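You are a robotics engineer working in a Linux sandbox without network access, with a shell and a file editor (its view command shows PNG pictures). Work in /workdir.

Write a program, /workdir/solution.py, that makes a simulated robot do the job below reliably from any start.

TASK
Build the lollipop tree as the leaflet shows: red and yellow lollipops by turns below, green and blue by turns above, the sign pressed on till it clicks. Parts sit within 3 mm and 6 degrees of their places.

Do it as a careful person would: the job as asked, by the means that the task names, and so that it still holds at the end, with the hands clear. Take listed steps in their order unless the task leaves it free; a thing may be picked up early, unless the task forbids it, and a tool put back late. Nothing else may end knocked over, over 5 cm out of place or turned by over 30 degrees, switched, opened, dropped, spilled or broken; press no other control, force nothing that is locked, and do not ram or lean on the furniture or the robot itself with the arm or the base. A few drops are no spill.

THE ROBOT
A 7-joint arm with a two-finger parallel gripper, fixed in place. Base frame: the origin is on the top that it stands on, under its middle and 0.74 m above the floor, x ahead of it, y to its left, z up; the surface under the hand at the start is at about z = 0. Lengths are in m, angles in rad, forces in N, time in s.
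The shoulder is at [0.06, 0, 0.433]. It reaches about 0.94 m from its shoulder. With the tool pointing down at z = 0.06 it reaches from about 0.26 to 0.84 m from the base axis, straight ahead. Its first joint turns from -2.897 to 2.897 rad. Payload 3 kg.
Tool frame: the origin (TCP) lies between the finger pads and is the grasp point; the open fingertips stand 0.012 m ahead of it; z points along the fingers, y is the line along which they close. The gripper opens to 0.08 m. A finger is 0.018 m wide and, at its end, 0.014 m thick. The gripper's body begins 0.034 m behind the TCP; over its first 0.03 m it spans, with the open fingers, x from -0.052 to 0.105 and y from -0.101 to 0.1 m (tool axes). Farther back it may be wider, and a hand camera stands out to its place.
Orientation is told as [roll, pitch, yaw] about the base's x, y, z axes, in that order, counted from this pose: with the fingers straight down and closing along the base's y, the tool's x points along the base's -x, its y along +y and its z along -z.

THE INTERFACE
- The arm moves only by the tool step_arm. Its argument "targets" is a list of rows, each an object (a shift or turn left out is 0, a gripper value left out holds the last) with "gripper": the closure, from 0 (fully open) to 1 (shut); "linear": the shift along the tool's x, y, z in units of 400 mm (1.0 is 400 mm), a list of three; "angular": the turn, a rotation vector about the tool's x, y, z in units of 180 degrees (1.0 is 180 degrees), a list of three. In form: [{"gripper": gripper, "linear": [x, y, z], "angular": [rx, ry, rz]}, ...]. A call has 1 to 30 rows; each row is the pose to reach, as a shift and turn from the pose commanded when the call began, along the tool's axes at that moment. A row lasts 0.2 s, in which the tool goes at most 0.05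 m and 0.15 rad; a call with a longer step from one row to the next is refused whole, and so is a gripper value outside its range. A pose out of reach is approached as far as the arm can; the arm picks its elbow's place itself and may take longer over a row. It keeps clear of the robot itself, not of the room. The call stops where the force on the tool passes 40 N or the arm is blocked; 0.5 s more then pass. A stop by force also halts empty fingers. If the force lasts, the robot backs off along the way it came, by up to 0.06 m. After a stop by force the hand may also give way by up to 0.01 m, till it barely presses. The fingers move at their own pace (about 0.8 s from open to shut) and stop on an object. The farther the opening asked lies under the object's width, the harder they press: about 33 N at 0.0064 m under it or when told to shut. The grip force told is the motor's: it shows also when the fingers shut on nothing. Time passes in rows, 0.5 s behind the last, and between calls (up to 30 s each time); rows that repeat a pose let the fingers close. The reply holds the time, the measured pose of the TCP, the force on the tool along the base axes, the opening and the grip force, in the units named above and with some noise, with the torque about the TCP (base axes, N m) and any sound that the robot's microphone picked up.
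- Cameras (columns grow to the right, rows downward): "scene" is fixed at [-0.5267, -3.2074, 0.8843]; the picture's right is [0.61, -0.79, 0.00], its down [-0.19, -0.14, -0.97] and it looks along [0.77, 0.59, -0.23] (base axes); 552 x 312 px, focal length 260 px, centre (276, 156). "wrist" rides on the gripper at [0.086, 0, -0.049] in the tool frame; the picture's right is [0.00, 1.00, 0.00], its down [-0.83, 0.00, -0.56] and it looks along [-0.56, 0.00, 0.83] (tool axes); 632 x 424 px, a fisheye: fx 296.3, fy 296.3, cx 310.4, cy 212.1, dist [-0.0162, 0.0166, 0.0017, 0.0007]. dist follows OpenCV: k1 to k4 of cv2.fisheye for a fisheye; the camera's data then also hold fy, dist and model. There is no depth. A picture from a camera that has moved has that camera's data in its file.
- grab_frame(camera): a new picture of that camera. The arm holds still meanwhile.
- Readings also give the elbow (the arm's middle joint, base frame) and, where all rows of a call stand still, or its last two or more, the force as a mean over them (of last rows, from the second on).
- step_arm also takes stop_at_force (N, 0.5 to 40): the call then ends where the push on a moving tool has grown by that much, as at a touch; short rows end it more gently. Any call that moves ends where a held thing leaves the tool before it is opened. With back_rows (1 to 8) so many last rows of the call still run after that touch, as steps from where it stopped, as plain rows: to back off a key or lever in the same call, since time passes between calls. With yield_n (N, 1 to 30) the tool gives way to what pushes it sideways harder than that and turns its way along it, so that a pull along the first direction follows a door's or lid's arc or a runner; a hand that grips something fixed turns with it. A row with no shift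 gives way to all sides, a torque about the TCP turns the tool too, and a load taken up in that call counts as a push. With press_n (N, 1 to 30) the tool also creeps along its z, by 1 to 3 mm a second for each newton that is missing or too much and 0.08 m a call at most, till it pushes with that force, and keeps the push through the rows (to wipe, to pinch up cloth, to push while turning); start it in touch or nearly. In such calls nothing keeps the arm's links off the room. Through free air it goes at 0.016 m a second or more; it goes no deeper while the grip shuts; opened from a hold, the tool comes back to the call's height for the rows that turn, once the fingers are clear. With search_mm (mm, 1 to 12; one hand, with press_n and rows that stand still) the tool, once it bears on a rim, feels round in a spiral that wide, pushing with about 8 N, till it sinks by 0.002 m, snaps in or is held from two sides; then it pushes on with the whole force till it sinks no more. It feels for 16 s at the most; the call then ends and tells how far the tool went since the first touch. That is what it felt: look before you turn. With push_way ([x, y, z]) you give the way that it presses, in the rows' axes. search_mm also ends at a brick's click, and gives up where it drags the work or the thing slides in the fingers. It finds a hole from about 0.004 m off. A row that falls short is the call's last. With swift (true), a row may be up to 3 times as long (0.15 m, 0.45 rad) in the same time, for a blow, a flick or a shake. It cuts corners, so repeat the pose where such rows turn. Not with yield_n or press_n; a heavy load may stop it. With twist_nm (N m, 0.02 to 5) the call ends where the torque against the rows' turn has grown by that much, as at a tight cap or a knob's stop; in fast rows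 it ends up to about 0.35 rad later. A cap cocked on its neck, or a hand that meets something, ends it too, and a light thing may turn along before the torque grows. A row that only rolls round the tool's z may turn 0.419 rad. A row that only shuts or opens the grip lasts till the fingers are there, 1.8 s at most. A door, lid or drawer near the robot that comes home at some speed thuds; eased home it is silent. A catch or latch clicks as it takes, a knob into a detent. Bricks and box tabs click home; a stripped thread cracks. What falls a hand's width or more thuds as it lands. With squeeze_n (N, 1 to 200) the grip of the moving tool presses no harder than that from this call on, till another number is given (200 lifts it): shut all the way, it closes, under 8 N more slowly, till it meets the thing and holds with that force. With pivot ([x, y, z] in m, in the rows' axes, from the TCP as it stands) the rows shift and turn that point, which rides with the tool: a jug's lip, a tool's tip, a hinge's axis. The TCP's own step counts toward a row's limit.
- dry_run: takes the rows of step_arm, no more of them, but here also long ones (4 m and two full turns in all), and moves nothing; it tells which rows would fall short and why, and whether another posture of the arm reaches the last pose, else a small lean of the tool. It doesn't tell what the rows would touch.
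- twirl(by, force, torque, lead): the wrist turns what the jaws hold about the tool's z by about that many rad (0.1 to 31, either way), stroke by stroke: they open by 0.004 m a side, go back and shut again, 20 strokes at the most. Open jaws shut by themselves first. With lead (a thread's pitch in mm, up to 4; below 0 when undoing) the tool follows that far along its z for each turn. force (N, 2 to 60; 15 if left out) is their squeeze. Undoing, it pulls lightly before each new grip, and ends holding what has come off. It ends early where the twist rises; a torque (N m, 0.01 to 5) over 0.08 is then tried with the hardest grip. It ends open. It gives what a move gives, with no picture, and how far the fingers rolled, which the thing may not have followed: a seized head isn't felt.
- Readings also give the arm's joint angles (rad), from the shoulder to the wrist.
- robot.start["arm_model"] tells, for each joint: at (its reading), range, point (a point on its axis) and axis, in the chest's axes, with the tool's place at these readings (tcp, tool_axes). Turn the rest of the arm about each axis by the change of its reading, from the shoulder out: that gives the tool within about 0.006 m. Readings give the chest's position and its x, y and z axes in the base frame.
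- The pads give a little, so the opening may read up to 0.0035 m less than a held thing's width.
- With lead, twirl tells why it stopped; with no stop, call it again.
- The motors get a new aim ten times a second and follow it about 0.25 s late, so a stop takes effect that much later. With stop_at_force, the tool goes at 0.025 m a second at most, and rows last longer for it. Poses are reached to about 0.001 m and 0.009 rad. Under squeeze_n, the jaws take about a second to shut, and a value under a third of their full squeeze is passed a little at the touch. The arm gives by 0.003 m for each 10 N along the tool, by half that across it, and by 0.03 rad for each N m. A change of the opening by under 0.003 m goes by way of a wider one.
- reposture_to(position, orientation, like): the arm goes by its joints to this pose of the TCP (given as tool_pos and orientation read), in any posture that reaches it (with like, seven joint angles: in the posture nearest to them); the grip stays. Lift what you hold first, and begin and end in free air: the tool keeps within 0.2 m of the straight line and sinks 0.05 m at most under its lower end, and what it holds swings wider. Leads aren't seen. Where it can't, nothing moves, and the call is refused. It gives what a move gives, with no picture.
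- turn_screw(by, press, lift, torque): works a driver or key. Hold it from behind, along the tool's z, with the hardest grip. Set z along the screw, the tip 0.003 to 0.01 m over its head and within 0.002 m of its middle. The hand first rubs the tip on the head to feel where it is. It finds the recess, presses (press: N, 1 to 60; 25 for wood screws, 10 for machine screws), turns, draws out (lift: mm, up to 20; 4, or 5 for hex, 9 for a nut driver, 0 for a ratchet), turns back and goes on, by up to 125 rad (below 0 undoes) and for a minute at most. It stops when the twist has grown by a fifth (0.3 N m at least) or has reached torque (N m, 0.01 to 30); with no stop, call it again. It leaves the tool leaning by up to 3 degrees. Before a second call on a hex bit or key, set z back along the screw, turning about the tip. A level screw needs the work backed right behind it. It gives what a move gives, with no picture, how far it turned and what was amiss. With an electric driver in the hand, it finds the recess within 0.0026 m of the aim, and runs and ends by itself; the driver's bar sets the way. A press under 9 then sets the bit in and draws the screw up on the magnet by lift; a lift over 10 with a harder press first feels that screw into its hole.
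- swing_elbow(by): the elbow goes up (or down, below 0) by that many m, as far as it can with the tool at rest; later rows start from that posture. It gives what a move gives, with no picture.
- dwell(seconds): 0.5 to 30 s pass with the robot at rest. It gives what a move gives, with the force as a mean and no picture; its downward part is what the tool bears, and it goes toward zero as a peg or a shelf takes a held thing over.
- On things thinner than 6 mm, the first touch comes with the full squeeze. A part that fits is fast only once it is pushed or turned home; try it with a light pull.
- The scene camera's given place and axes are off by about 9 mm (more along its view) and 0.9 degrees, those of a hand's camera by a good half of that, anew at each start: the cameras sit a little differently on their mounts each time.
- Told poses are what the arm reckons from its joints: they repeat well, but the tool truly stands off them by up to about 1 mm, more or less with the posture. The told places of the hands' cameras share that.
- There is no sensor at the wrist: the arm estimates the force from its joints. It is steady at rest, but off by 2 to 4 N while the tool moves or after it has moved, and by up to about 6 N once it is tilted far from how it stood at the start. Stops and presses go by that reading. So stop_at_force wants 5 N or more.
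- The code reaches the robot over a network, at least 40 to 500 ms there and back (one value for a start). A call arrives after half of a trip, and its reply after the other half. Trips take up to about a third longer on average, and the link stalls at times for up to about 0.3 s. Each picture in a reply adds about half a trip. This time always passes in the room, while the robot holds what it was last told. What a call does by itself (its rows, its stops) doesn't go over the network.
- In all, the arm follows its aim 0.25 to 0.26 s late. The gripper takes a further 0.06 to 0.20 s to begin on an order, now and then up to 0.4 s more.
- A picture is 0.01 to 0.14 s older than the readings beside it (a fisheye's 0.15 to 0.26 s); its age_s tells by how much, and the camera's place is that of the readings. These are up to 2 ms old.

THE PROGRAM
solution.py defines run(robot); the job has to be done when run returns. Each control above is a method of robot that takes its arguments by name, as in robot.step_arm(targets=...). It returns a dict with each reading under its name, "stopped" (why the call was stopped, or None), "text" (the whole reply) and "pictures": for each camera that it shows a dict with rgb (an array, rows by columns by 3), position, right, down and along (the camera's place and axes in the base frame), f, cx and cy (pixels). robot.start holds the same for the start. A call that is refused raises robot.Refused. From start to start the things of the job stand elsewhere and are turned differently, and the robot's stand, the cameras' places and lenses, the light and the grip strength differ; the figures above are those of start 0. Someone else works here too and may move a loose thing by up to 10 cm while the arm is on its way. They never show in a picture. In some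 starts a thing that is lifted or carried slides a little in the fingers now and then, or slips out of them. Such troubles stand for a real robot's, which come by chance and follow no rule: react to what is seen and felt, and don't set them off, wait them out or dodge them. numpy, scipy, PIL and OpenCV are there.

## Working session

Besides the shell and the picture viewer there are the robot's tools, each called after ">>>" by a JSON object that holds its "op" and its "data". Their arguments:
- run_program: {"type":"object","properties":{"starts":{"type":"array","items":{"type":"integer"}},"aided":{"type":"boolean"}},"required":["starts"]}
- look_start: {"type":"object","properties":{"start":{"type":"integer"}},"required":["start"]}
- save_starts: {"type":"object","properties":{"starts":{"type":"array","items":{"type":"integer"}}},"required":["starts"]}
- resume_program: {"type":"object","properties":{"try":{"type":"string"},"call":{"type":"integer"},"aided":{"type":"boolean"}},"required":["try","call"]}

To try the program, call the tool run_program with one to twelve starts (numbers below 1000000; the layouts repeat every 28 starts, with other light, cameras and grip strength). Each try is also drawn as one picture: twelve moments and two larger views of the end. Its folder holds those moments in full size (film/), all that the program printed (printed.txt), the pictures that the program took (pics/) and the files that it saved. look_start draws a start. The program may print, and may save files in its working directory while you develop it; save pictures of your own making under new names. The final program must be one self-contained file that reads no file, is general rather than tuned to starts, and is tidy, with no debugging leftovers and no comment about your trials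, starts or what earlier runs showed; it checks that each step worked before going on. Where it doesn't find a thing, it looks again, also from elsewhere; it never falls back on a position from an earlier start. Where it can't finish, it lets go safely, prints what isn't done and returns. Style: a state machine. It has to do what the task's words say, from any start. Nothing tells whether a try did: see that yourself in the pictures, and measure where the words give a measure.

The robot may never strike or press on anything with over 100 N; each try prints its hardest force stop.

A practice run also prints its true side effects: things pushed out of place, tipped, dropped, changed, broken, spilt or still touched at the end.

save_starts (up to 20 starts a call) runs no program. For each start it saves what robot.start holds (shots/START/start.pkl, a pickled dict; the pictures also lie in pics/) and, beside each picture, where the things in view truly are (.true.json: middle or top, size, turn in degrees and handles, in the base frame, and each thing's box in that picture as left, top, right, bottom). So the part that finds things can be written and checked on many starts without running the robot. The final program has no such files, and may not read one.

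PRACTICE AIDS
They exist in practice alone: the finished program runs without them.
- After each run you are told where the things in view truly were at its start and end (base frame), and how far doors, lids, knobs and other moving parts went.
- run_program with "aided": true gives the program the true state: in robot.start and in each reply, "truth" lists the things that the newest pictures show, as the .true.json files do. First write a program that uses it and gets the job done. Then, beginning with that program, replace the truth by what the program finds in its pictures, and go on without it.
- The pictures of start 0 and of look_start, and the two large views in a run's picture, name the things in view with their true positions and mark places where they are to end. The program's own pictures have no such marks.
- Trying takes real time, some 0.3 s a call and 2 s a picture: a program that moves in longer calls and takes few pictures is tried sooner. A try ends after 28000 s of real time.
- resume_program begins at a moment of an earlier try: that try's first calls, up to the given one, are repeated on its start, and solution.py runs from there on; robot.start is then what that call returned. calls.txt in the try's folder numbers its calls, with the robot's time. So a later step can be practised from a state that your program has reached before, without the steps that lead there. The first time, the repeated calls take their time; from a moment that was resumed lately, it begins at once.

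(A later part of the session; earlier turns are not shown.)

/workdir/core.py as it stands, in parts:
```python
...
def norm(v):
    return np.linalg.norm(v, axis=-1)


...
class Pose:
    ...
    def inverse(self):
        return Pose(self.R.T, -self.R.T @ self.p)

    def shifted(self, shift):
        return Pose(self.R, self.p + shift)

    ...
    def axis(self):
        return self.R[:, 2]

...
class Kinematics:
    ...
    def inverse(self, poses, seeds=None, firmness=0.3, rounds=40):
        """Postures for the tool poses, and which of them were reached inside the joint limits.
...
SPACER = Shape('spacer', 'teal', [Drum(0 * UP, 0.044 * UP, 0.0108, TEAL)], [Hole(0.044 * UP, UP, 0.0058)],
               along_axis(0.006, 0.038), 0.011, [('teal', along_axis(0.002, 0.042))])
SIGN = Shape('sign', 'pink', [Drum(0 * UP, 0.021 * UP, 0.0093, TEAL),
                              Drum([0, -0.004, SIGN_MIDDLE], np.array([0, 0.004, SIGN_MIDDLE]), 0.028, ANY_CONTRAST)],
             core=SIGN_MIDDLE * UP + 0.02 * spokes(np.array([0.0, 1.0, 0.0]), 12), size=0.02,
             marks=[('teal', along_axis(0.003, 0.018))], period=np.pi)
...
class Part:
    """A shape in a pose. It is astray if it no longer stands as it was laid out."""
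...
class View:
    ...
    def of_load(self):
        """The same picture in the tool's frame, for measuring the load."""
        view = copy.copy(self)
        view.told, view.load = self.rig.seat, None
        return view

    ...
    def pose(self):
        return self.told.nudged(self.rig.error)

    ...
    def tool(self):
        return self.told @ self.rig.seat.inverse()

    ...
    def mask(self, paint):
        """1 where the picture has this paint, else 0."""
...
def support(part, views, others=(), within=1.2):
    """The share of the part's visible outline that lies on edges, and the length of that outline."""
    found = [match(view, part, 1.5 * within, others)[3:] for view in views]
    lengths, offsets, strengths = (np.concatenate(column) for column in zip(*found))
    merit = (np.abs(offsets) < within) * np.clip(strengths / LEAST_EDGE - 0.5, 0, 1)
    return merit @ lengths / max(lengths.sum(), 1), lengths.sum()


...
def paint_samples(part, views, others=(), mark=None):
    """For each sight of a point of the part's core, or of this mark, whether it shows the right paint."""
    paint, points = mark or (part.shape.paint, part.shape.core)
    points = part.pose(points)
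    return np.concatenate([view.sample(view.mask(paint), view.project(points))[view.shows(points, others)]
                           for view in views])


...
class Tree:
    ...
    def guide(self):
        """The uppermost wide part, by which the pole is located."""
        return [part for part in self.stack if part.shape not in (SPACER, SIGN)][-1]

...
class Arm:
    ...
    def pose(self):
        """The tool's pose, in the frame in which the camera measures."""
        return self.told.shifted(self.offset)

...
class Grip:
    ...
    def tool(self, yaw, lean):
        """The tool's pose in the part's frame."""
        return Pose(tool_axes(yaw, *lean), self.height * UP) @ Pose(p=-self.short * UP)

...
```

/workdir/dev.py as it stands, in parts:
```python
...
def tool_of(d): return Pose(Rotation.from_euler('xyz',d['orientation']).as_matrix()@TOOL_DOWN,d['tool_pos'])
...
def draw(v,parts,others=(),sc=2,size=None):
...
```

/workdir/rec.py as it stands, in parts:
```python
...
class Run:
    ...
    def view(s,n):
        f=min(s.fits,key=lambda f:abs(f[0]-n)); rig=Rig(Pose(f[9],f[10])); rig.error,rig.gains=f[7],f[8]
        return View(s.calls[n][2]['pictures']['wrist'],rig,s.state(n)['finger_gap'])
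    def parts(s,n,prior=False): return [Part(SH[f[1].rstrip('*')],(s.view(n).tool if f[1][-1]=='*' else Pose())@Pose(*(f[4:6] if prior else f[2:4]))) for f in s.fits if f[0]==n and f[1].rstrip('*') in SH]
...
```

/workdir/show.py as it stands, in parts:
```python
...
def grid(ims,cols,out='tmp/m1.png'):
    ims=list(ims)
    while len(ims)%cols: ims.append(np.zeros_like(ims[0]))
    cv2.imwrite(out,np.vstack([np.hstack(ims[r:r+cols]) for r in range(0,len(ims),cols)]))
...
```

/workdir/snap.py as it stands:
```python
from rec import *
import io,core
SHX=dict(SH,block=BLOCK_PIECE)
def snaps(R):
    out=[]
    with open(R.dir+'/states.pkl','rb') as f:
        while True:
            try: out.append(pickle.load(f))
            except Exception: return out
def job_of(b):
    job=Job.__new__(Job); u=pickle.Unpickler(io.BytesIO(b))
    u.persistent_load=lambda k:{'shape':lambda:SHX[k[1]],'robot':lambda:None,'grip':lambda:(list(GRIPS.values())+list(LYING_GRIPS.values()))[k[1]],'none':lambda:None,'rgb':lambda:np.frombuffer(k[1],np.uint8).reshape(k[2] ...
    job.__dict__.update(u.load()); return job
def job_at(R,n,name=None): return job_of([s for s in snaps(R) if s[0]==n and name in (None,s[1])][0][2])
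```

```bash
cd /workdir; grep -n "choose\b" runs/024_start30/log.txt | head -5; awk 'NR>=50 && NR<=215' runs/024_start30/log.txt | grep -v "travel\|has_moved False" | cut -c1-150
```

```text
14:[33] t=40 choose 
43:[59] t=103 choose large tier
96:[95] t=162 choose spacer
125:[123] t=213 choose small tier
368:[305] t=514 choose sign
[69] t=119 grasp spacer
[72] t=124 gauge spacer
   fit@73 held spacer x1 score 1.00 shift [0.0, 0.0, 0.0] turn [-0.6, 0.3, 0.0]
   fit@73 held spacer x1 score 1.00 shift [0.1, -0.1, -0.1] turn [-0.0, 0.0, 0.0]
   fit@73 held spacer x1 score 1.00 shift [-0.1, 0.1, 0.1] turn [-0.7, 0.1, 0.0]
   gauged [0.1, 0.1, -0.1]
[73] t=124 carry spacer
   route spacer [359.8, 81.9, 12.5]  5.76 0.0 [-0.28  0.29  0.    2.08  0.04  1.23 -3.08] 3.2s
[74] t=126 align spacer
   fit@76 held spacer x1 score 0.97 shift [0.3, -0.1, -0.3] turn [0.3, -1.0, -0.0]
   fit@76 large tier x1 score 1.00 shift [-0.4, 0.1, -0.2] turn [0.2, 0.1, -0.1]
   fit@78 held spacer x1 score 0.97 shift [-0.1, 0.1, 0.1] turn [-0.3, -0.1, 0.0]
   fit@78 large tier x1 score 0.99 shift [-0.0, -0.0, 0.1] turn [0.3, 0.1, 0.0]
   fit@80 held spacer x1 score 0.98 shift [-0.2, 0.1, 0.1] turn [-0.3, -0.1, 0.0]
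   fit@80 large tier x1 score 1.00 shift [0.2, -0.1, 0.1] turn [0.3, 0.2, -0.0]
[81] t=134 thread spacer
   call 82 step_arm stopped: stopped in row 25: the force on the tool changed by as much  heard: None [2.4, 0.4, 0.3]
   push 34.3
   SETBACK The spacer did not go onto the pole. | stopped in row 25: the force on the tool changed by as much as was ask
[82] t=140 recover spacer
[83] t=143 gauge spacer
   fit@84 held spacer x1 score 0.97 shift [0.1, -0.1, -0.2] turn [0.1, -0.8, -0.0]
   fit@84 held spacer x1 score 0.97 shift [-0.1, -0.0, 0.1] turn [0.0, -0.0, 0.0]
   fit@84 held spacer x1 score 0.97 shift [0.2, -0.0, -0.2] turn [0.1, -0.6, -0.0]
   gauged [0.1, -0.1, -0.1]
[84] t=143 carry spacer
   route spacer [359.8, 81.9, 12.5]  5.24 0.01 [-0.36  0.26  0.02  2.13  0.25  1.16 -2.75] 1.9s
[85] t=144 align spacer
   fit@87 held spacer x1 score 1.00 shift [-0.1, 0.5, 0.0] turn [-1.0, -0.2, 0.0]
   fit@87 large tier x1 score 1.00 shift [0.1, 0.1, -0.2] turn [0.2, 0.0, -0.0]
   fit@89 held spacer x1 score 0.98 shift [0.0, 0.6, 0.0] turn [-1.0, -0.2, 0.0]
   fit@89 large tier x1 score 0.99 shift [-0.1, -0.4, -0.1] turn [0.3, -0.1, -0.0]
[90] t=149 thread spacer
   push 0.2
[92] t=159 release spacer
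[94] t=162 check spacer
   fit@95 spacer x1 score 0.74 shift [1.2, -1.1, -0.0] turn [-0.0, 0.0, 0.0]
[95] t=162 choose spacer
   route small tier [469.1, 32.5, 0.0]  ( 5.59 (0.0 0.0)) 0.04 [ 0.08  0.25 -0.    2.67 -0.    0.22  1.56] 0.1s
[95] t=162 approach small tier
   fit@102 small tier x1 score 1.00 shift [1.2, -0.1, -0.1] turn [-0.3, 0.0, 0.1]
   fit@104 small tier x1 score 1.00 shift [0.1, 0.1, 0.5] turn [-0.0, 0.1, -0.1]
   fit@106 small tier x1 score 0.95 shift [0.1, -0.1, -0.1] turn [-0.1, -0.0, -0.1]
[106] t=183 grasp small tier
[109] t=188 gauge small tier
   fit@110 held small tier x1 score 0.82 shift [0.4, 0.8, -0.1] turn [-0.1, 0.1, 0.2]
   fit@110 held small tier x1 score 0.81 shift [0.2, 0.8, -0.1] turn [-0.0, 0.0, 0.0]
   fit@110 held small tier x1 score 0.82 shift [0.1, 0.1, -0.0] turn [-0.1, 0.1, 0.2]
   gauged [0.4, 0.8, -0.2]
[110] t=188 carry small tier
   route small tier [470.4, 32.4, 0.3]  2.36 0.0 [-0.26  0.1  -0.    2.44 -0.    0.61 -2.07] 6.5s
[113] t=196 align small tier
   fit@115 held small tier x1 score 0.89 shift [0.1, 0.1, -0.1] turn [-0.0, 0.0, 0.1]
   fit@115 large tier x1 score 1.00 shift [-0.2, 0.3, 0.2] turn [-0.3, 0.3, 0.2]
   fit@117 held small tier x1 score 0.85 shift [0.1, 0.0, -0.1] turn [0.0, 0.0, 0.0]
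   fit@117 large tier x1 score 0.95 shift [-0.1, 0.0, 0.1] turn [-0.0, 0.1, 0.0]
[118] t=201 thread small tier
   push -0.0
[120] t=210 release small tier
[122] t=213 check small tier
   fit@123 small tier x1 score 0.87 shift [0.6, 0.3, -0.1] turn [-0.1, -0.4, -0.2]
[123] t=213 choose small tier
   route sign [329.4, 145.4, 12.0]  ( 0.0 (-0.3 0.0)) 0.34 [0.45 0.   0.   2.83 0.27 0.59 0.28] 0.5s
[123] t=213 approach sign
   fit@129 sign x1 score 0.96 shift [2.1, 1.1, 0.0] turn [0.4, 0.3, -0.7]
   fit@131 sign x1 score 0.95 shift [-0.6, 0.1, 0.4] turn [-0.1, 0.8, -0.0]
   fit@133 sign x1 score 0.94 shift [-0.1, -0.0, 0.0] turn [-0.1, -0.1, 0.1]
[133] t=230 grasp sign
[136] t=236 gauge sign
   fit@137 held sign x1 score 0.00 shift [0.1, 1.0, -0.1] turn [0.6, -0.1, 0.3]
   has_moved True
   fit@137 held sign x22 score 0.00 shift [-8.8, 0.8, 26.9] turn [-0.0, -0.0, -0.0]
   fit@137 held sign x17 score 0.00 shift [0.6, -2.6, 0.0] turn [-3.3, -9.2, 0.4]
   gauged None
   fit@142 held sign x1 score 0.00 shift [0.0, 1.1, 0.0] turn [0.7, 0.3, 0.3]
   has_moved True
   fit@142 held sign x22 score 0.00 shift [0.2, -0.0, 31.3] turn [0.0, -0.0, -0.0]
   fit@142 held sign x17 score 0.00 shift [0.4, -1.7, -0.2] turn [-3.1, -1.9, 0.5]
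   gauged None
   fit@145 held sign x1 score 0.00 shift [0.2, 1.0, -0.3] turn [0.6, 0.3, 0.3]
   has_moved True
   fit@145 held sign x22 score 0.00 shift [-0.4, 0.8, 17.3] turn [-0.0, 0.0, -0.0]
   fit@145 held sign x17 score 0.00 shift [0.3, -1.5, -0.0] turn [-1.6, -3.1, 0.7]
   gauged None
   fit@148 held sign x1 score 0.00 shift [0.6, 1.1, -0.5] turn [0.7, 0.2, 0.2]
   has_moved True
   fit@148 held sign x22 score 0.00 shift [-0.1, -0.0, 31.4] turn [0.0, -0.0, -0.0]
   fit@148 held sign x17 score 0.00 shift [0.4, -1.6, -0.2] turn [-3.1, -2.4, 0.6]
   gauged None
   fit@152 held sign x1 score 0.00 shift [0.3, 1.0, -0.6] turn [0.6, 0.3, 0.2]
   has_moved True
   fit@152 held sign x22 score 0.00 shift [0.1, -0.0, 31.4] turn [0.0, -0.0, -0.0]
   fit@152 held sign x17 score 0.00 shift [0.3, -1.8, -0.2] turn [-3.2, -1.8, 0.1]
   gauged None
   fit@156 held sign x1 score 0.00 shift [0.3, 0.9, -0.1] turn [0.6, 0.2, 0.3]
   has_moved True
   fit@156 held sign x22 score 0.00 shift [0.1, -0.1, 31.3] turn [0.0, -0.0, -0.0]
   fit@156 held sign x17 score 0.00 shift [0.2, -1.1, -0.1] turn [-2.7, -2.3, 1.7]
   gauged None
   fit@159 held sign x1 score 0.00 shift [0.4, 1.1, -0.4] turn [0.7, 0.3, 0.3]
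   has_moved True
   fit@159 held sign x22 score 0.00 shift [0.1, -0.0, 31.4] turn [0.0, -0.0, -0.0]
   fit@159 held sign x17 score 0.00 shift [0.4, -1.7, -0.2] turn [-3.1, -2.1, 0.3]
   gauged None
   fit@162 held sign x1 score 0.00 shift [0.4, 1.2, -0.2] turn [0.8, 0.3, 0.4]
   has_moved True
   fit@162 held sign x22 score 0.00 shift [0.1, -0.0, 31.4] turn [0.0, -0.0, -0.0]
   fit@162 held sign x17 score 0.00 shift [0.5, -1.5, -0.2] turn [-3.0, -2.1, 0.7]
   gauged None
   SETBACK The sign is not clearly seen in the fingers. | 
[162] t=278 recover sign
[162] t=278 gauge sign
   fit@163 held sign x1 score 0.00 shift [0.4, 1.2, -0.2] turn [0.8, 0.3, 0.3]
   has_moved True
   fit@163 held sign x22 score 0.00 shift [0.1, -0.0, 31.3] turn [0.0, -0.0, -0.0]
   fit@163 held sign x17 score 0.00 shift [0.4, -1.6, -0.2] turn [-3.0, -2.1, 0.6]
   gauged None
   fit@166 held sign x1 score 0.00 shift [0.0, 1.1, 0.1] turn [0.7, 0.2, 0.3]
   has_moved True
   fit@166 held sign x22 score 0.00 shift [0.1, -0.0, 31.4] turn [0.0, -0.0, -0.0]
   fit@166 held sign x17 score 0.00 shift [0.4, -1.7, -0.2] turn [-3.1, -2.0, 0.4]
   gauged None
   fit@169 held sign x1 score 0.00 shift [0.1, 1.1, -0.3] turn [0.7, 0.2, 0.3]
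   has_moved True
   fit@169 held sign x22 score 0.00 shift [-0.3, 0.8, 15.8] turn [-0.0, 0.0, -0.0]
   fit@169 held sign x17 score 0.00 shift [0.3, -1.4, -0.0] turn [-1.4, -3.1, 0.7]
   gauged None
   fit@172 held sign x1 score 0.00 shift [0.6, 1.2, -0.4] turn [0.8, 0.3, 0.3]
   has_moved True
   fit@172 held sign x22 score 0.00 shift [0.2, -0.0, 31.4] turn [0.0, -0.0, -0.0]
   fit@172 held sign x17 score 0.00 shift [0.4, -1.6, -0.2] turn [-3.1, -2.2, 0.6]
   gauged None
   fit@176 held sign x1 score 0.00 shift [0.2, 1.0, -0.6] turn [0.6, 0.1, 0.2]
   has_moved True
   fit@176 held sign x22 score 0.00 shift [0.1, -0.0, 31.4] turn [0.0, -0.0, -0.0]
   fit@176 held sign x17 score 0.00 shift [0.3, -1.8, -0.2] turn [-3.2, -1.8, 0.2]
   gauged None
   fit@180 held sign x1 score 0.00 shift [0.3, 0.9, -0.1] turn [0.6, 0.3, 0.2]
   has_moved True
```

```bash
cd /workdir && python3 - <<'E'
from rec import *
ims=[]
for r,ns in (('024s30',(137,142,148)),):
    R=Run(r)
    for n in ns:
        v=R.view(n); P=R.parts(n)
        ims.append(draw(v,P[:1],sc=1.5)[0:400,250:700])
        m=(v.mask('pink')*255).astype(np.uint8); m=cv2.resize(m,None,fx=1.5,fy=1.5)[::-1,::-1][0:400,250:700]; ims.append(cv2.cvtColor(m,cv2.COLOR_GRAY2BGR))
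        print(support(Part(SIGN,v.tool.inverse()@P[0].pose),[v.of_load()]), paint_samples(Part(SIGN,v.tool.inverse()@P[0].pose),[v.of_load()]))
show.grid([np.ascontiguousarray(i) for i in ims[::2]+ims[1::2]],3)
E
grep -n "" runs/024_start35/log.txt | grep -A400 "choose small tier" | grep -v "travel\|has_moved False" | cut -c1-150 | head -90
```

```text
(np.float64(0.9341018148124791), np.float64(160.63662730091667)) [1. 1. 1. 1. 1. 1. 1. 1. 1. 1. 1. 1.]
(np.float64(0.9384157942880458), np.float64(160.76915046711764)) [1. 1. 1. 1. 1. 1. 1. 1. 1. 1. 1. 1.]
(np.float64(0.9095985500516822), np.float64(161.49953075779507)) [1. 1. 1. 1. 1. 1. 1. 1. 1. 1. 1. 1.]
106:[119] t=205 choose small tier
107:   route sign [813.8, -23.9, 12.0]  ( 0.0 (0.0 0.0)) 0.02 [-0.03  0.95  0.    1.24  0.    0.95 -0.98] 0.1s
108:[119] t=205 approach sign
110:   fit@126 sign x1 score 0.95 shift [-0.1, -1.0, 0.1] turn [-0.4, 0.6, 2.1]
111:   fit@128 sign x1 score 0.97 shift [-0.1, 0.2, 0.5] turn [0.2, -0.0, 0.1]
112:   fit@130 sign x1 score 0.97 shift [0.0, 0.1, -0.2] turn [0.0, 0.1, -0.0]
113:[130] t=222 grasp sign
114:[133] t=227 gauge sign
115:   fit@134 held sign x1 score 0.36 shift [-0.2, -0.0, 0.2] turn [-0.1, -0.0, -0.1]
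116:   has_moved True
117:   fit@134 held sign x22 score 0.68 shift [1.3, 0.0, 15.7] turn [-0.0, -0.0, -0.0]
118:   fit@134 held sign x17 score 0.75 shift [32.6, 0.1, 10.3] turn [0.1, 26.4, -0.7]
119:   gauged [-6.8, 0.2, 8.4]
121:   fit@139 held sign x1 score 0.31 shift [-0.6, 0.1, 0.7] turn [-0.0, -0.3, 0.0]
122:   has_moved True
123:   fit@139 held sign x22 score 0.65 shift [1.2, 0.1, 15.5] turn [-0.0, -0.0, -0.0]
124:   fit@139 held sign x17 score 0.74 shift [32.7, -0.0, 10.4] turn [0.0, 26.5, -0.6]
125:   gauged [-6.6, 0.1, 8.4]
126:[139] t=234 carry sign
128:   route sign [813.6, -24.6, 12.4]  0.0 0.0 [ 0.18 -0.04 -0.    2.44  0.08  0.89  0.33] 3.2s
129:[141] t=237 align sign
130:   fit@143 held sign x1 score 0.55 shift [0.4, -0.0, -1.9] turn [-0.1, -0.5, 0.1]
131:   has_moved True
132:   SETBACK The sign has slid in the fingers. | 
133:[143] t=238 recover sign
134:[144] t=239 gauge sign
135:   fit@145 held sign x1 score 0.54 shift [0.3, 0.0, -1.8] turn [-0.1, -0.4, -0.0]
136:   has_moved True
137:   fit@145 held sign x22 score 0.72 shift [-2.6, -0.0, 6.5] turn [0.0, 0.0, -0.0]
138:   fit@145 held sign x17 score 0.76 shift [40.2, 0.0, 15.7] turn [-0.5, 37.5, 0.0]
139:   gauged [0.7, -0.0, -0.4]
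141:   fit@149 held sign x1 score 0.54 shift [0.5, -0.0, -2.1] turn [-0.1, -0.9, 0.2]
142:   has_moved True
143:   fit@149 held sign x22 score 0.64 shift [-3.1, -0.1, 8.7] turn [0.0, 0.0, -0.0]
144:   fit@149 held sign x17 score 0.66 shift [41.5, 0.2, 16.0] turn [-0.3, 37.1, -0.5]
145:   gauged [-0.6, 0.1, 1.7]
147:   fit@152 held sign x1 score 0.54 shift [0.9, 0.1, -2.2] turn [-0.2, -0.7, 0.8]
148:   has_moved True
149:   fit@152 held sign x22 score 0.64 shift [-2.2, -0.2, 7.6] turn [-0.0, 0.0, -0.0]
150:   fit@152 held sign x17 score 0.72 shift [40.7, 0.1, 15.5] turn [-0.4, 36.9, 1.5]
151:   gauged [0.2, -0.1, 0.3]
152:[152] t=248 carry sign
154:   route sign [813.6, -24.6, 12.4]  1.57 0.01 [ 0.25 -0.08  0.01  2.51 -0.2   0.8  -0.94] 2.0s
155:[153] t=251 align sign
156:   fit@155 held sign x1 score 0.59 shift [0.4, 0.2, -1.9] turn [0.4, -0.9, -1.1]
157:   has_moved True
158:   SETBACK The sign has slid in the fingers. | 
159:[155] t=252 recover sign
160:[156] t=253 gauge sign
161:   fit@157 held sign x1 score 0.59 shift [0.3, 0.1, -1.8] turn [0.4, -1.0, -1.0]
162:   has_moved True
163:   fit@157 held sign x22 score 0.73 shift [-0.9, -0.0, 4.1] turn [-0.0, -0.0, -0.0]
164:   fit@157 held sign x17 score 0.65 shift [38.4, 0.1, 14.7] turn [0.6, 36.5, -0.7]
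165:   gauged [1.8, 0.1, -3.3]
167:   fit@161 held sign x1 score 0.53 shift [0.2, 0.0, -2.1] turn [0.4, -1.3, -1.4]
168:   has_moved True
169:   fit@161 held sign x22 score 0.67 shift [-1.1, 0.1, 5.3] turn [-0.0, -0.0, 0.0]
170:   fit@161 held sign x17 score 0.58 shift [39.3, -0.1, 14.4] turn [0.5, 36.1, -1.2]
171:   gauged None
173:   fit@164 held sign x1 score 0.56 shift [0.5, 0.1, -2.0] turn [0.3, -1.0, -0.8]
174:   has_moved True
175:   fit@164 held sign x22 score 0.71 shift [-0.2, -0.0, 4.1] turn [-0.0, -0.0, -0.0]
176:   fit@164 held sign x17 score 0.57 shift [38.5, 0.1, 14.3] turn [0.6, 36.4, -0.6]
177:   gauged None
179:   fit@169 held sign x1 score 0.57 shift [0.3, -0.0, -1.8] turn [0.4, -0.9, -1.6]
180:   has_moved True
181:   fit@169 held sign x22 score 0.64 shift [-2.4, 0.2, 7.6] turn [-0.0, 0.0, 0.0]
182:   fit@169 held sign x17 score 0.72 shift [40.8, -0.3, 15.6] turn [0.5, 36.8, -1.6]
183:   gauged [-0.1, -0.0, 0.4]
184:   SETBACK The sign is not clearly seen in the fingers. | 
185:[169] t=268 recover sign
186:[169] t=268 survey sign
187:[170] t=268 search sign
196:[194] t=302 take_stock sign
197:   loose [('red lo', [175.9, 249.2, 89.0]), ('red lo', [819.4, 138.9, 89.0]), ('red lo', [710.9, 149.8, 89.0]), ('red lo', [241.5, 272.0, 89.0]), 
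198:[194] t=302 gauge sign
199:   fit@195 held sign x1 score 0.52 shift [0.0, 0.0, -2.1] turn [0.4, -1.1, -1.4]
200:   has_moved True
201:   fit@195 held sign x22 score 0.71 shift [-1.8, 0.1, 6.2] turn [-0.0, 0.0, 0.0]
202:   fit@195 held sign x17 score 0.63 shift [39.6, -0.0, 15.0] turn [0.6, 36.3, -1.3]
203:   gauged [0.1, 0.1, -1.3]
205:   fit@198 held sign x1 score 0.53 shift [0.1, 0.0, -2.3] turn [0.4, -1.1, -1.2]
206:   has_moved True
207:   fit@198 held sign x22 score 0.62 shift [-1.2, 0.1, 5.2] turn [-0.0, 0.0, -0.0]
208:   fit@198 held sign x17 score 0.55 shift [39.1, -0.1, 14.3] turn [0.5, 36.1, -1.2]
209:   gauged None
211:   fit@201 held sign x1 score 0.54 shift [0.3, 0.2, -2.0] turn [0.4, -0.9, -0.8]
212:   has_moved True
213:   fit@201 held sign x22 score 0.65 shift [-0.3, -0.0, 4.0] turn [-0.0, -0.0, -0.0]
214:   fit@201 held sign x17 score 0.61 shift [38.4, 0.2, 14.8] turn [0.7, 36.7, -1.0]
```

View /workdir/tmp/m1.png

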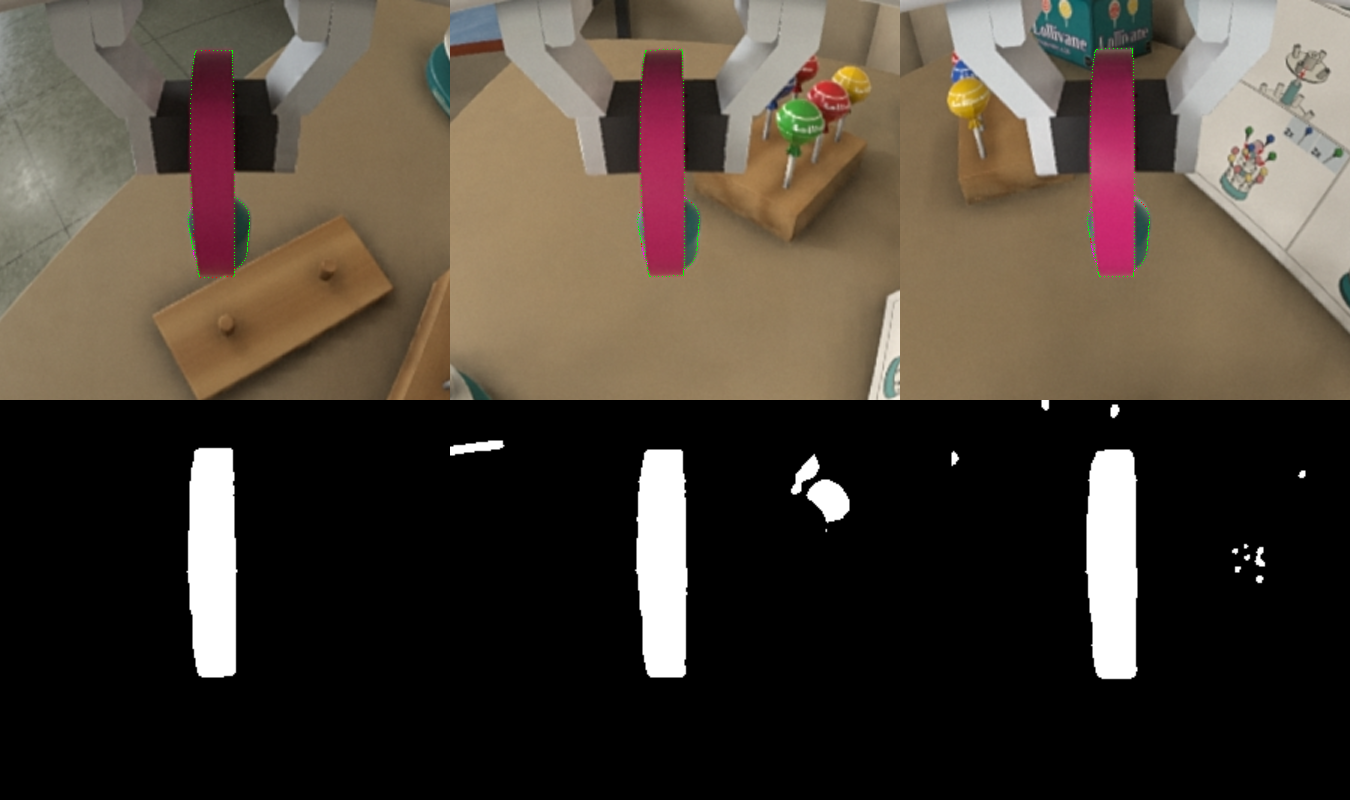

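```bash
cd /workdir && python3 - <<'E'
from snap import *
for r in ('024s30','024s32','021s3'):
    R=Run(r)
    for n,name,b in snaps(R):
        if name=='thread':
            j=job_of(b); ld=j.arm.load
            if ld.shape is not SPACER: continue
            k=n+1
            while R.calls[k][0]=='step_arm' and 'gripper' not in R.calls[k][1]['targets'][0] and 'stop_at_force' in R.calls[k][1]:
                st=R.calls[k][2]; t=tool_of(st).shifted(j.arm.offset); p=t@ld.pose
                print(r,k,'bottom z',round(p.p[2],4),'off',(p.p-j.bench.tree.guide.pose.p)[:2]*1000,'tilt',np.degrees(p.axis[:2]),'F',st['contact_force'],st.get('moment'),(st['stopped'] or '')[:18],'pitch',round(np.arccos(-t.axis[2]),2),len(R.calls[k][1]['targets']))
                k+=1
E
grep -n "" runs/024_start32/log.txt | sed -n '44,140p' | grep -v "travel\|has_moved False" | cut -c1-150
```

```text
024s30 82 bottom z 0.1469 off [ 0.65 -0.26] tilt [-0.07 -0.12] F [2.4, 0.4, 0.3] [-0.31, 0.01, 0.09] stopped in row 25: pitch 0.45 30
024s30 91 bottom z 0.134 off [-0.15 -0.14] tilt [ 0.27 -0.1 ] F [1.7, -0.7, 1.0] [-0.26, 0.16, 0.13]  pitch 0.47 30
024s30 92 bottom z 0.1126 off [-0.12 -0.48] tilt [-0.2  0.4] F [1.5, 0.5, -0.8] [-0.23, 0.13, 0.23]  pitch 0.45 11
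024s32 83 bottom z 0.1521 off [-1.49  0.15] tilt [-0.1   0.04] F [0.3, -1.8, 1.0] [0.08, 0.41, -0.01] stopped in row 23: pitch 0.29 30
024s32 97 bottom z 0.1403 off [ 0.22 -0.15] tilt [-0.04 -0.14] F [2.1, -2.3, -0.2] [0.14, 0.44, 0.18] stopped in row 29: pitch 0.27 30
024s32 109 bottom z 0.1715 off [-0.5   0.34] tilt [-0.09  0.35] F [1.6, -3.1, 0.8] [0.22, 0.32, -0.03] stopped in row 13: pitch 0.27 30
024s32 145 bottom z 0.1337 off [ 0.6  -0.88] tilt [-0.27  0.05] F [-2.3, -0.3, 1.1] [0.14, 0.4, 0.14]  pitch 0.3 30
024s32 146 bottom z 0.1116 off [-0.21 -0.38] tilt [ 0.15 -0.1 ] F [-3.1, 1.7, 1.4] [0.01, 0.3, 0.1]  pitch 0.31 11
021s3 81 bottom z 0.1406 off [-0.88 -0.51] tilt [-0.03  0.31] F [-1.2, -1.1, 0.9] [0.05, -0.13, -0.18] stopped in row 29: pitch 0.3 30
021s3 91 bottom z 0.1337 off [-0.15 -0.08] tilt [-0.01 -0.22] F [-0.1, -2.6, 0.8] [0.07, 0.16, -0.22]  pitch 0.27 30
021s3 92 bottom z 0.1148 off [-0.38 -0.53] tilt [0.03 0.29] F [-2.2, -3.7, 1.1] [0.07, -0.1, -0.25]  pitch 0.27 10
44:   fit@61 large tier x1 score 0.96 shift [0.5, 0.7, 0.2] turn [0.4, 0.2, -0.2]
45:[61] t=112 choose large tier
46:   route spacer [388.5, 179.6, 12.0]  ( 3.32 (0.25 0.0)) 0.0 [ 0.47  0.19  0.02  2.64  0.14  0.55 -2.96] 0.3s
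47:[61] t=112 approach spacer
49:   fit@68 spacer x1 score 1.00 shift [-0.9, -0.8, -0.3] turn [-0.4, 0.8, -0.0]
50:   fit@70 spacer x1 score 1.00 shift [0.4, 0.0, 0.9] turn [0.2, 0.1, 0.0]
51:   fit@72 spacer x1 score 1.00 shift [0.0, -0.0, -0.1] turn [0.2, -0.2, -0.0]
52:[72] t=132 grasp spacer
53:[75] t=137 gauge spacer
54:   fit@76 held spacer x1 score 0.95 shift [0.2, -0.6, 0.6] turn [0.5, -2.9, -0.0]
56:   fit@76 held spacer x1 score 0.92 shift [-0.5, -0.6, 1.1] turn [0.0, -0.0, -0.0]
57:   fit@76 held spacer x1 score 0.92 shift [0.4, 0.0, -0.2] turn [0.3, -2.0, -0.0]
58:   gauged [0.1, -0.6, 0.8]
59:[76] t=137 carry spacer
61:   route spacer [388.1, 178.8, 12.5]  3.32 0.0 [-0.3   0.27  0.    2.1   0.    1.07 -3.12] 2.8s
62:[77] t=140 align spacer
63:   fit@79 held spacer x1 score 0.97 shift [0.3, 0.1, -0.8] turn [-1.0, 1.3, 0.0]
65:   fit@79 large tier x1 score 0.99 shift [0.4, 0.4, 0.2] turn [0.3, 0.1, 0.2]
66:   fit@81 held spacer x1 score 1.00 shift [0.4, 0.1, -0.8] turn [-0.2, 1.5, -0.0]
68:   fit@81 large tier x1 score 0.99 shift [-0.0, 0.1, 0.5] turn [0.2, -0.0, -0.1]
69:[82] t=146 thread spacer
70:   call 83 step_arm stopped: stopped in row 23: the force on the tool changed by as much  heard: None [0.3, -1.8, 1.0]
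71:   push 40.9
72:   SETBACK The spacer did not go onto the pole. | stopped in row 23: the force on the tool changed by as much as was ask
73:[83] t=152 recover spacer
74:[84] t=155 gauge spacer
75:   fit@85 held spacer x1 score 0.95 shift [-0.2, 0.3, -0.8] turn [-1.0, 1.9, -0.0]
77:   fit@85 held spacer x1 score 0.95 shift [0.3, 0.2, -1.1] turn [-0.0, 0.0, 0.0]
78:   fit@85 held spacer x1 score 0.95 shift [-0.3, 0.1, 0.2] turn [-1.0, 1.3, -0.0]
79:   gauged [-0.2, 0.4, -0.9]
80:[85] t=155 carry spacer
82:   route spacer [388.1, 178.8, 12.5]  0.17 0.0 [-0.3   0.08 -0.    2.54 -0.05  0.25  0.06] 5.7s
83:[87] t=161 align spacer
84:   fit@89 held spacer x1 score 0.88 shift [0.2, 0.2, -0.1] turn [0.5, 0.3, 0.0]
86:   fit@89 large tier x1 score 1.00 shift [-0.2, -0.1, 0.2] turn [0.4, 0.2, -0.2]
87:   fit@91 held spacer x1 score 0.83 shift [0.3, 0.2, -0.8] turn [0.4, 2.8, 0.0]
89:   fit@91 large tier x1 score 0.99 shift [-0.1, 1.3, 0.3] turn [0.1, -0.1, -0.1]
90:   fit@93 held spacer x1 score 0.83 shift [0.4, 0.2, -1.0] turn [0.3, 2.8, -0.0]
92:   fit@93 large tier x1 score 0.99 shift [0.2, -1.3, -0.1] turn [0.3, 0.2, 0.1]
93:   fit@95 held spacer x1 score 0.82 shift [0.2, 0.2, -0.5] turn [0.3, 2.2, 0.0]
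95:   fit@95 large tier x1 score 1.00 shift [-0.1, 0.3, 0.0] turn [0.3, 0.2, -0.0]
96:[96] t=170 thread spacer
97:   call 97 step_arm stopped: stopped in row 29: the force on the tool changed by as much  heard: None [2.1, -2.3, -0.2]
98:   push 27.7
99:   SETBACK The spacer did not go onto the pole. | stopped in row 29: the force on the tool changed by as much as was ask
100:[97] t=176 recover spacer
101:[98] t=180 gauge spacer
102:   fit@99 held spacer x1 score 0.88 shift [0.3, 0.2, -0.1] turn [0.5, -0.1, 0.0]
104:   fit@99 held spacer x1 score 0.89 shift [0.2, 0.3, -0.1] turn [0.0, 0.0, -0.0]
105:   fit@99 held spacer x1 score 0.88 shift [0.2, -0.1, -0.1] turn [0.5, -0.5, 0.0]
106:   gauged [0.4, 0.2, -0.2]
107:[99] t=180 carry spacer
109:   route spacer [388.1, 178.8, 12.5]  2.79 0.0 [-0.36  0.24  0.01  2.15  0.16  1.   -2.74] 4.3s
110:[101] t=186 align spacer
111:   fit@103 held spacer x1 score 0.92 shift [-0.2, -0.2, 0.8] turn [0.8, -2.5, -0.0]
113:   fit@103 large tier x1 score 1.00 shift [0.1, 0.3, 0.3] turn [0.3, 0.2, 0.2]
114:   fit@105 held spacer x1 score 0.92 shift [-0.3, -0.2, 0.9] turn [1.1, -2.5, 0.0]
116:   fit@105 large tier x1 score 0.98 shift [0.1, -0.3, 0.2] turn [0.1, 0.0, -0.1]
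117:   fit@107 held spacer x1 score 0.92 shift [-0.3, -0.2, 0.9] turn [1.0, -2.1, 0.0]
119:   fit@107 large tier x1 score 0.99 shift [-0.2, -0.0, 0.4] turn [0.1, -0.0, 0.0]
120:[108] t=192 thread spacer
121:   call 109 step_arm stopped: stopped in row 13: the force on the tool changed by as much  heard: None [1.6, -3.1, 0.8]
122:   push 58.5
123:   SETBACK The spacer did not go onto the pole. | stopped in row 13: the force on the tool changed by as much as was ask
124:[109] t=196 recover spacer
125:[110] t=198 survey spacer
126:[111] t=198 search spacer
135:[136] t=234 take_stock spacer
136:   fit@136 spacer x1 score 0.50 shift [-1.2, -1.6, 0.0] turn [-0.0, 0.0, 0.0]
137:   fit@136 spacer x1 score 0.37 shift [-1.8, 5.9, -0.0] turn [-0.0, -0.0, 0.0]
138:   fit@136 spacer x1 score 0.39 shift [2.1, -10.0, 0.0] turn [-0.0, 0.0, 0.0]
139:   loose [('small ', [467.0, -2.9, 0.0]), ('sign', [325.8, 216.2, 12.0]), ('red lo', [326.4, -45.1, 89.0]), ('red lo', [688.8, -432.8, 89.0]), ('r
140:[136] t=234 gauge spacer
```

```bash
cd /workdir && grep -n "" runs/024_start32/log.txt | grep -A400 "choose small tier" | grep -v "has_moved False" | cut -c1-170 | head -70; grep -n "" runs/024_start35/log.txt | tail -75 | grep -v "has_moved False" | cut -c1-170 
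```

```text
187:[175] t=320 choose small tier
188:   route sign [325.8, 216.2, 12.0]  ( 3.14 (0.25 0.0)) 0.08 [ 0.65  0.06  0.01  2.75  0.23  0.56 -2.83] 0.3s
189:[175] t=320 approach sign
190:   travel [0.27, 0.33, 0.33, 0.19]
191:   fit@181 sign x1 score 0.46 shift [1.7, -1.7, -0.1] turn [-0.2, 0.4, -2.3]
192:   fit@181 sign x16 score 0.96 shift [1.7, -1.6, -0.3] turn [0.4, -0.1, 112.3]
193:[181] t=328 replan sign
194:[182] t=330 choose sign
195:   route sign [327.5, 214.5, 11.7]  ( 3.14 (0.25 0.0)) 0.05 [ 0.66  0.07  0.    2.73  0.07  0.58 -3.06] 0.3s
196:[182] t=330 approach sign
197:   travel [0.19, 0.33, 0.33, 0.19]
198:   fit@188 sign x1 score 0.93 shift [0.1, -0.1, 0.1] turn [0.2, -0.3, -0.5]
199:   fit@190 sign x1 score 0.96 shift [0.2, -0.1, 1.0] turn [-0.1, 0.7, 0.1]
200:   fit@192 sign x1 score 0.96 shift [-0.0, -0.2, -0.3] turn [-0.1, -0.1, -0.1]
201:[192] t=344 grasp sign
202:[195] t=349 gauge sign
203:   fit@196 held sign x1 score 0.97 shift [0.2, 0.5, 0.2] turn [0.3, -0.2, -0.1]
205:   fit@196 held sign x1 score 0.97 shift [0.2, 0.7, 0.2] turn [0.0, -0.0, -0.0]
206:   fit@196 held sign x1 score 0.97 shift [0.0, -0.2, 0.0] turn [0.3, -0.2, -0.0]
207:   gauged [0.2, 0.5, 0.2]
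208:[196] t=349 carry sign
209:   travel [0.19, 0.19, 0.3, 0.3]
210:   call 197 reposture_to stopped: the held thing left the tool; the commanded pose is now the  heard: thud, thud [1.6, -1.2, 0.7]
211:   SETBACK The way to the tree was cut short. | the held thing left the tool; the commanded pose is now the measured o
212:[197] t=352 recover sign
213:[197] t=352 survey sign
214:[199] t=354 search sign
215:   travel [0.29, 0.33, 0.41, 0.41]
216:   travel [0.41, 0.41, 0.41, 0.41]
217:   travel [0.41, 0.41, 0.41, 0.41]
218:   travel [0.41, 0.41, 0.41, 0.41]
219:   travel [0.41, 0.41, 0.33, 0.33]
220:   travel [0.33, 0.33, 0.33, 0.33]
221:   travel [0.33, 0.33, 0.33, 0.33]
222:   travel [0.33, 0.33, 0.33, 0.33]
223:[225] t=390 take_stock sign
224:   fit@225 yellow head x1 score 0.96 shift [-2.6, 7.8, 0.0] turn [0.0, 0.0, -0.0]
225:   loose [('sign!', [691.2, -443.2, 30.1]), ('red lo', [629.5, -467.4, 89.0]), ('red lo', [219.7, -73.0, 89.0]), ('red lo', [689.0, -433.0, 89.0]), ('red lo', [326.0,
226:[225] t=390 choose sign
227:   route red lollipop [629.5, -467.4, 89.0]  ( 2.09 (0.0 0.0)) 0.32 [-0.69  0.84  0.    1.36  0.    0.94 -2.78] 1.0s
228:[225] t=390 approach red lollipop
229:   travel [0.33, 0.33, 0.33, 0.21]
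230:   fit@231 red head x1 score 0.72 shift [-0.4, -2.2, -0.0] turn [0.0, 0.0, -0.0]
231:   fit@231 red head x1 score 0.72 shift [-0.4, -2.2, -0.0] turn [0.0, 0.0, -0.0]
232:   fit@233 red head x1 score 0.61 shift [-0.7, 1.7, -0.0] turn [-0.0, -0.0, 0.1]
233:   fit@233 red head x1 score 0.61 shift [-0.7, 1.7, -0.0] turn [-0.0, -0.0, 0.1]
234:   fit@235 red head x1 score 0.66 shift [-0.3, 0.1, -0.2] turn [-0.0, 0.0, 0.2]
235:   fit@235 red head x1 score 0.66 shift [-0.3, 0.1, -0.2] turn [-0.0, 0.0, 0.2]
236:[235] t=434 grasp red lollipop
237:[238] t=440 gauge red lollipop
239:   fit@239 held red head x1 score 0.61 shift [0.1, -0.0, 0.1] turn [0.0, 0.0, -0.0]
240:   along_streak 0.22
241:   gauged None
242:   travel [0.21, 0.33, 0.33, 0.19]
244:   fit@245 held red head x1 score 0.64 shift [-0.0, 0.2, -0.1] turn [0.0, -0.0, -0.0]
245:   along_streak 0.5
246:   gauged [-0.0, 1.4, -0.1]
247:[245] t=450 carry red lollipop
248:[245] t=450 lay_down red lollipop
249:   travel [0.19, 0.33, 0.33, 0.19]
250:   call 250 step_arm stopped: stopped in row 9: the arm was blocked (forearm on something  heard: None [0.8, -1.9, 0.1]
251:   call 252 step_arm stopped:  heard: thud [2.3, -1.5, 0.9]
252:[253] t=468 survey red lollipop
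253:[255] t=470 search red lollipop
254:   travel [0.19, 0.33, 0.33, 0.33]
255:   travel [0.33, 0.33, 0.33, 0.33]
256:   travel [0.33, 0.33, 0.33, 0.33]
257:   travel [0.33, 0.33, 0.41, 0.41]
258:   travel [0.41, 0.41, 0.41, 0.41]
259:   travel [0.41, 0.41, 0.41, 0.41]
364:   fit@296 held sign x22 score 0.64 shift [-2.4, 0.1, 7.6] turn [0.0, 0.0, 0.0]
365:   fit@296 held sign x17 score 0.81 shift [40.1, -0.5, 15.1] turn [0.2, 36.2, -0.4]
366:   gauged [-0.5, -0.3, 0.1]
367:   travel [0.19, 0.19, 0.19, 0.19]
368:   fit@299 held sign x1 score 0.53 shift [0.2, -0.2, -1.8] turn [0.1, -1.0, -1.0]
369:   has_moved True
370:   fit@299 held sign x22 score 0.54 shift [-1.7, 0.1, 6.4] turn [-0.0, 0.0, 0.0]
371:   fit@299 held sign x17 score 0.54 shift [39.3, -0.3, 14.9] turn [0.3, 36.2, -1.1]
372:   gauged None
373:   travel [0.19, 0.19, 0.19, 0.19]
374:   fit@303 held sign x1 score 0.53 shift [0.2, 0.2, -1.6] turn [0.4, -1.1, -0.8]
375:   has_moved True
376:   fit@303 held sign x22 score 0.56 shift [-1.4, 0.1, 6.1] turn [-0.0, 0.0, 0.0]
377:   fit@303 held sign x17 score 0.55 shift [39.2, 0.0, 15.1] turn [0.5, 36.3, -1.0]
378:   gauged None
379:   travel [0.19, 0.19, 0.19, 0.19]
380:   call 304 reposture_to stopped: the held thing left the tool; the commanded pose is now the  heard: thud [-1.5, 0.0, 0.8]
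381:   SETBACK The part has left the fingers. | the held thing left the tool; the commanded pose is now the measured o
382:[304] t=500 recover sign
383:[304] t=500 survey sign
384:[306] t=502 search sign
385:   travel [0.19, 0.33, 0.33, 0.33]
386:   travel [0.33, 0.33, 0.33, 0.33]
387:   travel [0.33, 0.33, 0.33, 0.33]
388:   travel [0.33, 0.33, 0.41, 0.41]
389:   travel [0.41, 0.41, 0.41, 0.41]
390:   travel [0.41, 0.41, 0.41, 0.41]
391:   travel [0.41, 0.41, 0.41, 0.41]
392:   travel [0.41, 0.41, 0.33, 0.33]
393:   travel [0.33, 0.33, 0.33, 0.33]
394:   travel [0.33, 0.33, 0.33, 0.33]
395:   travel [0.33, 0.33, 0.33, 0.33]
396:[340] t=546 take_stock sign
397:   fit@340 sign x11 score 0.22 shift [-12.9, -19.6, 7.0] turn [-0.1, 19.0, -5.4]
398:   fit@340 yellow head x1 score 0.95 shift [2.5, -1.0, 0.0] turn [-0.0, 0.0, 0.0]
399:   loose [('sign!', [639.6, 48.1, 11.2]), ('red lo', [175.9, 249.0, 89.0]), ('red lo', [241.4, 271.7, 89.0]), ('red lo', [819.7, 138.5, 89.0]), ('red lo', [711.7, 149
400:[340] t=546 choose sign
401:   route sign [639.6, 48.1, 11.2]  ( 4.71 (1.5 0.15)) 0.49 [ 0.17  0.62 -0.05  1.96 -0.14  0.68 -0.62] 1.1s
402:[340] t=546 approach sign
403:   travel [0.33, 0.33, 0.33, 0.14]
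404:   fit@345 sign x1 score 0.88 shift [0.3, -0.1, -0.2] turn [-0.2, 0.4, -1.1]
405:   fit@347 sign x1 score 0.93 shift [-0.0, -0.1, -0.1] turn [-0.2, -0.1, -0.0]
406:   fit@349 sign x1 score 0.94 shift [-0.1, -0.0, 0.1] turn [0.0, 0.0, -0.0]
407:[349] t=590 grasp sign
408:   SETBACK The sign was not lifted. | 
409:[352] t=595 recover sign
410:[352] t=595 survey sign
411:[354] t=597 search sign
412:   travel [0.14, 0.33, 0.33, 0.33]
413:   travel [0.33, 0.33, 0.33, 0.33]
414:   travel [0.33, 0.33, 0.33, 0.33]
415:   travel [0.33, 0.33, 0.41, 0.41]
416:   travel [0.41, 0.41, 0.41, 0.41]
417:   travel [0.41, 0.41, 0.41, 0.41]
418:   travel [0.41, 0.41, 0.41, 0.41]
419:   travel [0.41, 0.41, 0.33, 0.33]
420:   travel [0.33, 0.33, 0.33, 0.33]
421:   travel [0.33, 0.33, 0.33, 0.33]
422:   travel [0.33, 0.33, 0.33, 0.33]
423:[388] t=641 take_stock sign
424:   fit@388 sign x11 score 0.19 shift [-19.1, 49.1, 44.6] turn [84.0, 7.3, 27.3]
425:   fit@388 yellow head x1 score 0.98 shift [6.8, -5.3, 0.0] turn [-0.0, -0.0, -0.0]
426:   loose [('sign!', [579.5, 9.1, 14.5]), ('red lo', [176.4, 249.8, 89.0]), ('red lo', [241.1, 272.1, 89.0]), ('red lo', [819.5, 138.6, 89.0]), ('red lo', [711.4, 149.
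427:[388] t=641 choose sign
428:[388] t=641 search sign
429:   travel [0.33, 0.33, 0.41, 0.41]
430:   travel [0.41, 0.41, 0.41, 0.41]
431:   travel [0.41, 0.41, 0.41, 0.41]
432:[397] t=683 take_stock sign
433:   fit@397 sign x11 score 0.13 shift [-33.4, -0.7, 20.6] turn [37.4, 38.8, 71.8]
434:   fit@397 sign x11 score 0.23 shift [-39.7, 2.9, 42.1] turn [60.9, 52.5, 83.0]
435:   loose [('sign!', [579.5, 9.1, 14.5]), ('red lo', [176.2, 249.3, 89.0]), ('red lo', [241.0, 271.9, 89.0]), ('red lo', [819.5, 138.6, 89.0]), ('red lo', [711.3, 149.
436:[397] t=683 choose sign
437:[397] t=683 search sign
438:[397] t=683 finish sign
```

```bash
cd /workdir && cat > t_slips.py <<'E'
from rec import *
for d in sorted(glob.glob('runs/0[0-9][0-9]_start*')):
    if d<'runs/'+sys.argv[1] or not glob.glob(d+'/rec.pkl'): continue
    R=Run(d[5:]); t0=None; out=[]; k=0; held=0
    for n,(name,kw,r) in enumerate(R.calls):
        if not isinstance(r,dict) or 'finger_gap' not in r: continue
        grip=name=='step_arm' and 'gripper' in kw['targets'][0]
        if grip and kw['targets'][0]['gripper']==1 and r['finger_gap']>.004: t0,g,p0,k=r['clock'],r['finger_gap'],np.array(r['tool_pos']),k+1; prev=r; continue
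        if t0 is None: continue
        if grip: held+=r['clock']-t0; t0=None; continue
        if abs(r['finger_gap']-g)>.0009:
            out.append(f"   hold{k} call {n} {name[:4]} t+{prev['clock']-t0:.1f}..{r['clock']-t0:.1f} gap {g*1000:.1f}->{r['finger_gap']*1000:.1f} rise {prev['tool_pos'][2]-p0[2]:.3f}..{r['tool_pos'][2]-p0[2]:.3f} moved {norm((np.array(r['tool_pos'])-p0)[:2]):.2f} {r.get('heard')} {(r['stopped'] or '')[:22]}"); g=r['finger_gap']
            if g<.004: held+=r['clock']-t0; t0=None
        prev=r
    print(d,'holds',k,f'{held:.0f}s','grip',max(c[2].get('grip_force',0) for c in R.calls if isinstance(c[2],dict)),*out,sep='\n' if 0 else ' ') if not out else print(d,'holds',k,f'{held:.0f}s\n'+'\n'.join(out))
E
python3 t_slips.py 018
```

```text
runs/018_start0 holds 4 66s grip 33.6
runs/018_start1 holds 4 65s grip 38.6
runs/018_start15 holds 3 46s
   hold3 call 91 step t+3.0..5.6 gap 25.2->0.0 rise 0.118..0.333 moved 0.00 thud stopped in row 7: the 
runs/018_start6 holds 16 344s grip 26.9
runs/019_start3 holds 2 54s grip 29.6
runs/019_start6 holds 2 44s grip 26.4
runs/020_start3 holds 9 574s
   hold6 call 271 repo t+111.3..113.6 gap 30.8->29.7 rise 0.489..0.236 moved 0.41 None 
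   hold6 call 298 repo t+157.4..159.1 gap 29.7->0.0 rise 0.235..0.146 moved 0.41 thud the held thing left th
   hold7 call 343 repo t+6.8..9.8 gap 31.1->0.0 rise 0.148..0.175 moved 0.42 None the held thing left th
   hold9 call 524 repo t+106.1..111.1 gap 30.8->29.7 rise 0.369..0.369 moved 0.24 None 
runs/020_start6 holds 16 1766s grip 26.9
runs/021_start19 holds 16 867s grip 36.0
runs/021_start3 holds 11 638s grip 29.8
runs/021_start4 holds 3 84s grip 44.7
runs/021_start6 holds 16 425s grip 26.7
runs/024_start30 holds 10 955s grip 38.8
runs/024_start32 holds 7 290s
   hold4 call 197 repo t+3.4..6.4 gap 7.6->0.0 rise 0.112..0.217 moved 0.42 thud, thud the held thing left th
runs/024_start33 holds 18 440s
   hold6 call 190 repo t+9.3..10.8 gap 31.0->30.0 rise 0.235..0.102 moved 0.41 None 
   hold12 call 407 step t+0.0..2.2 gap 30.1->0.0 rise 0.000..0.034 moved 0.00 None stopped in row 4: the 
   hold17 call 588 step t+2.0..3.4 gap 30.1->0.0 rise 0.035..0.120 moved 0.01 None 
runs/024_start35 holds 5 358s
   hold4 call 304 repo t+273.0..276.6 gap 7.5->0.0 rise 0.115..0.115 moved 0.20 thud the held thing left th
   hold5 call 352 step t+2.1..3.6 gap 17.9->0.0 rise 0.035..0.124 moved 0.00 None 
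```

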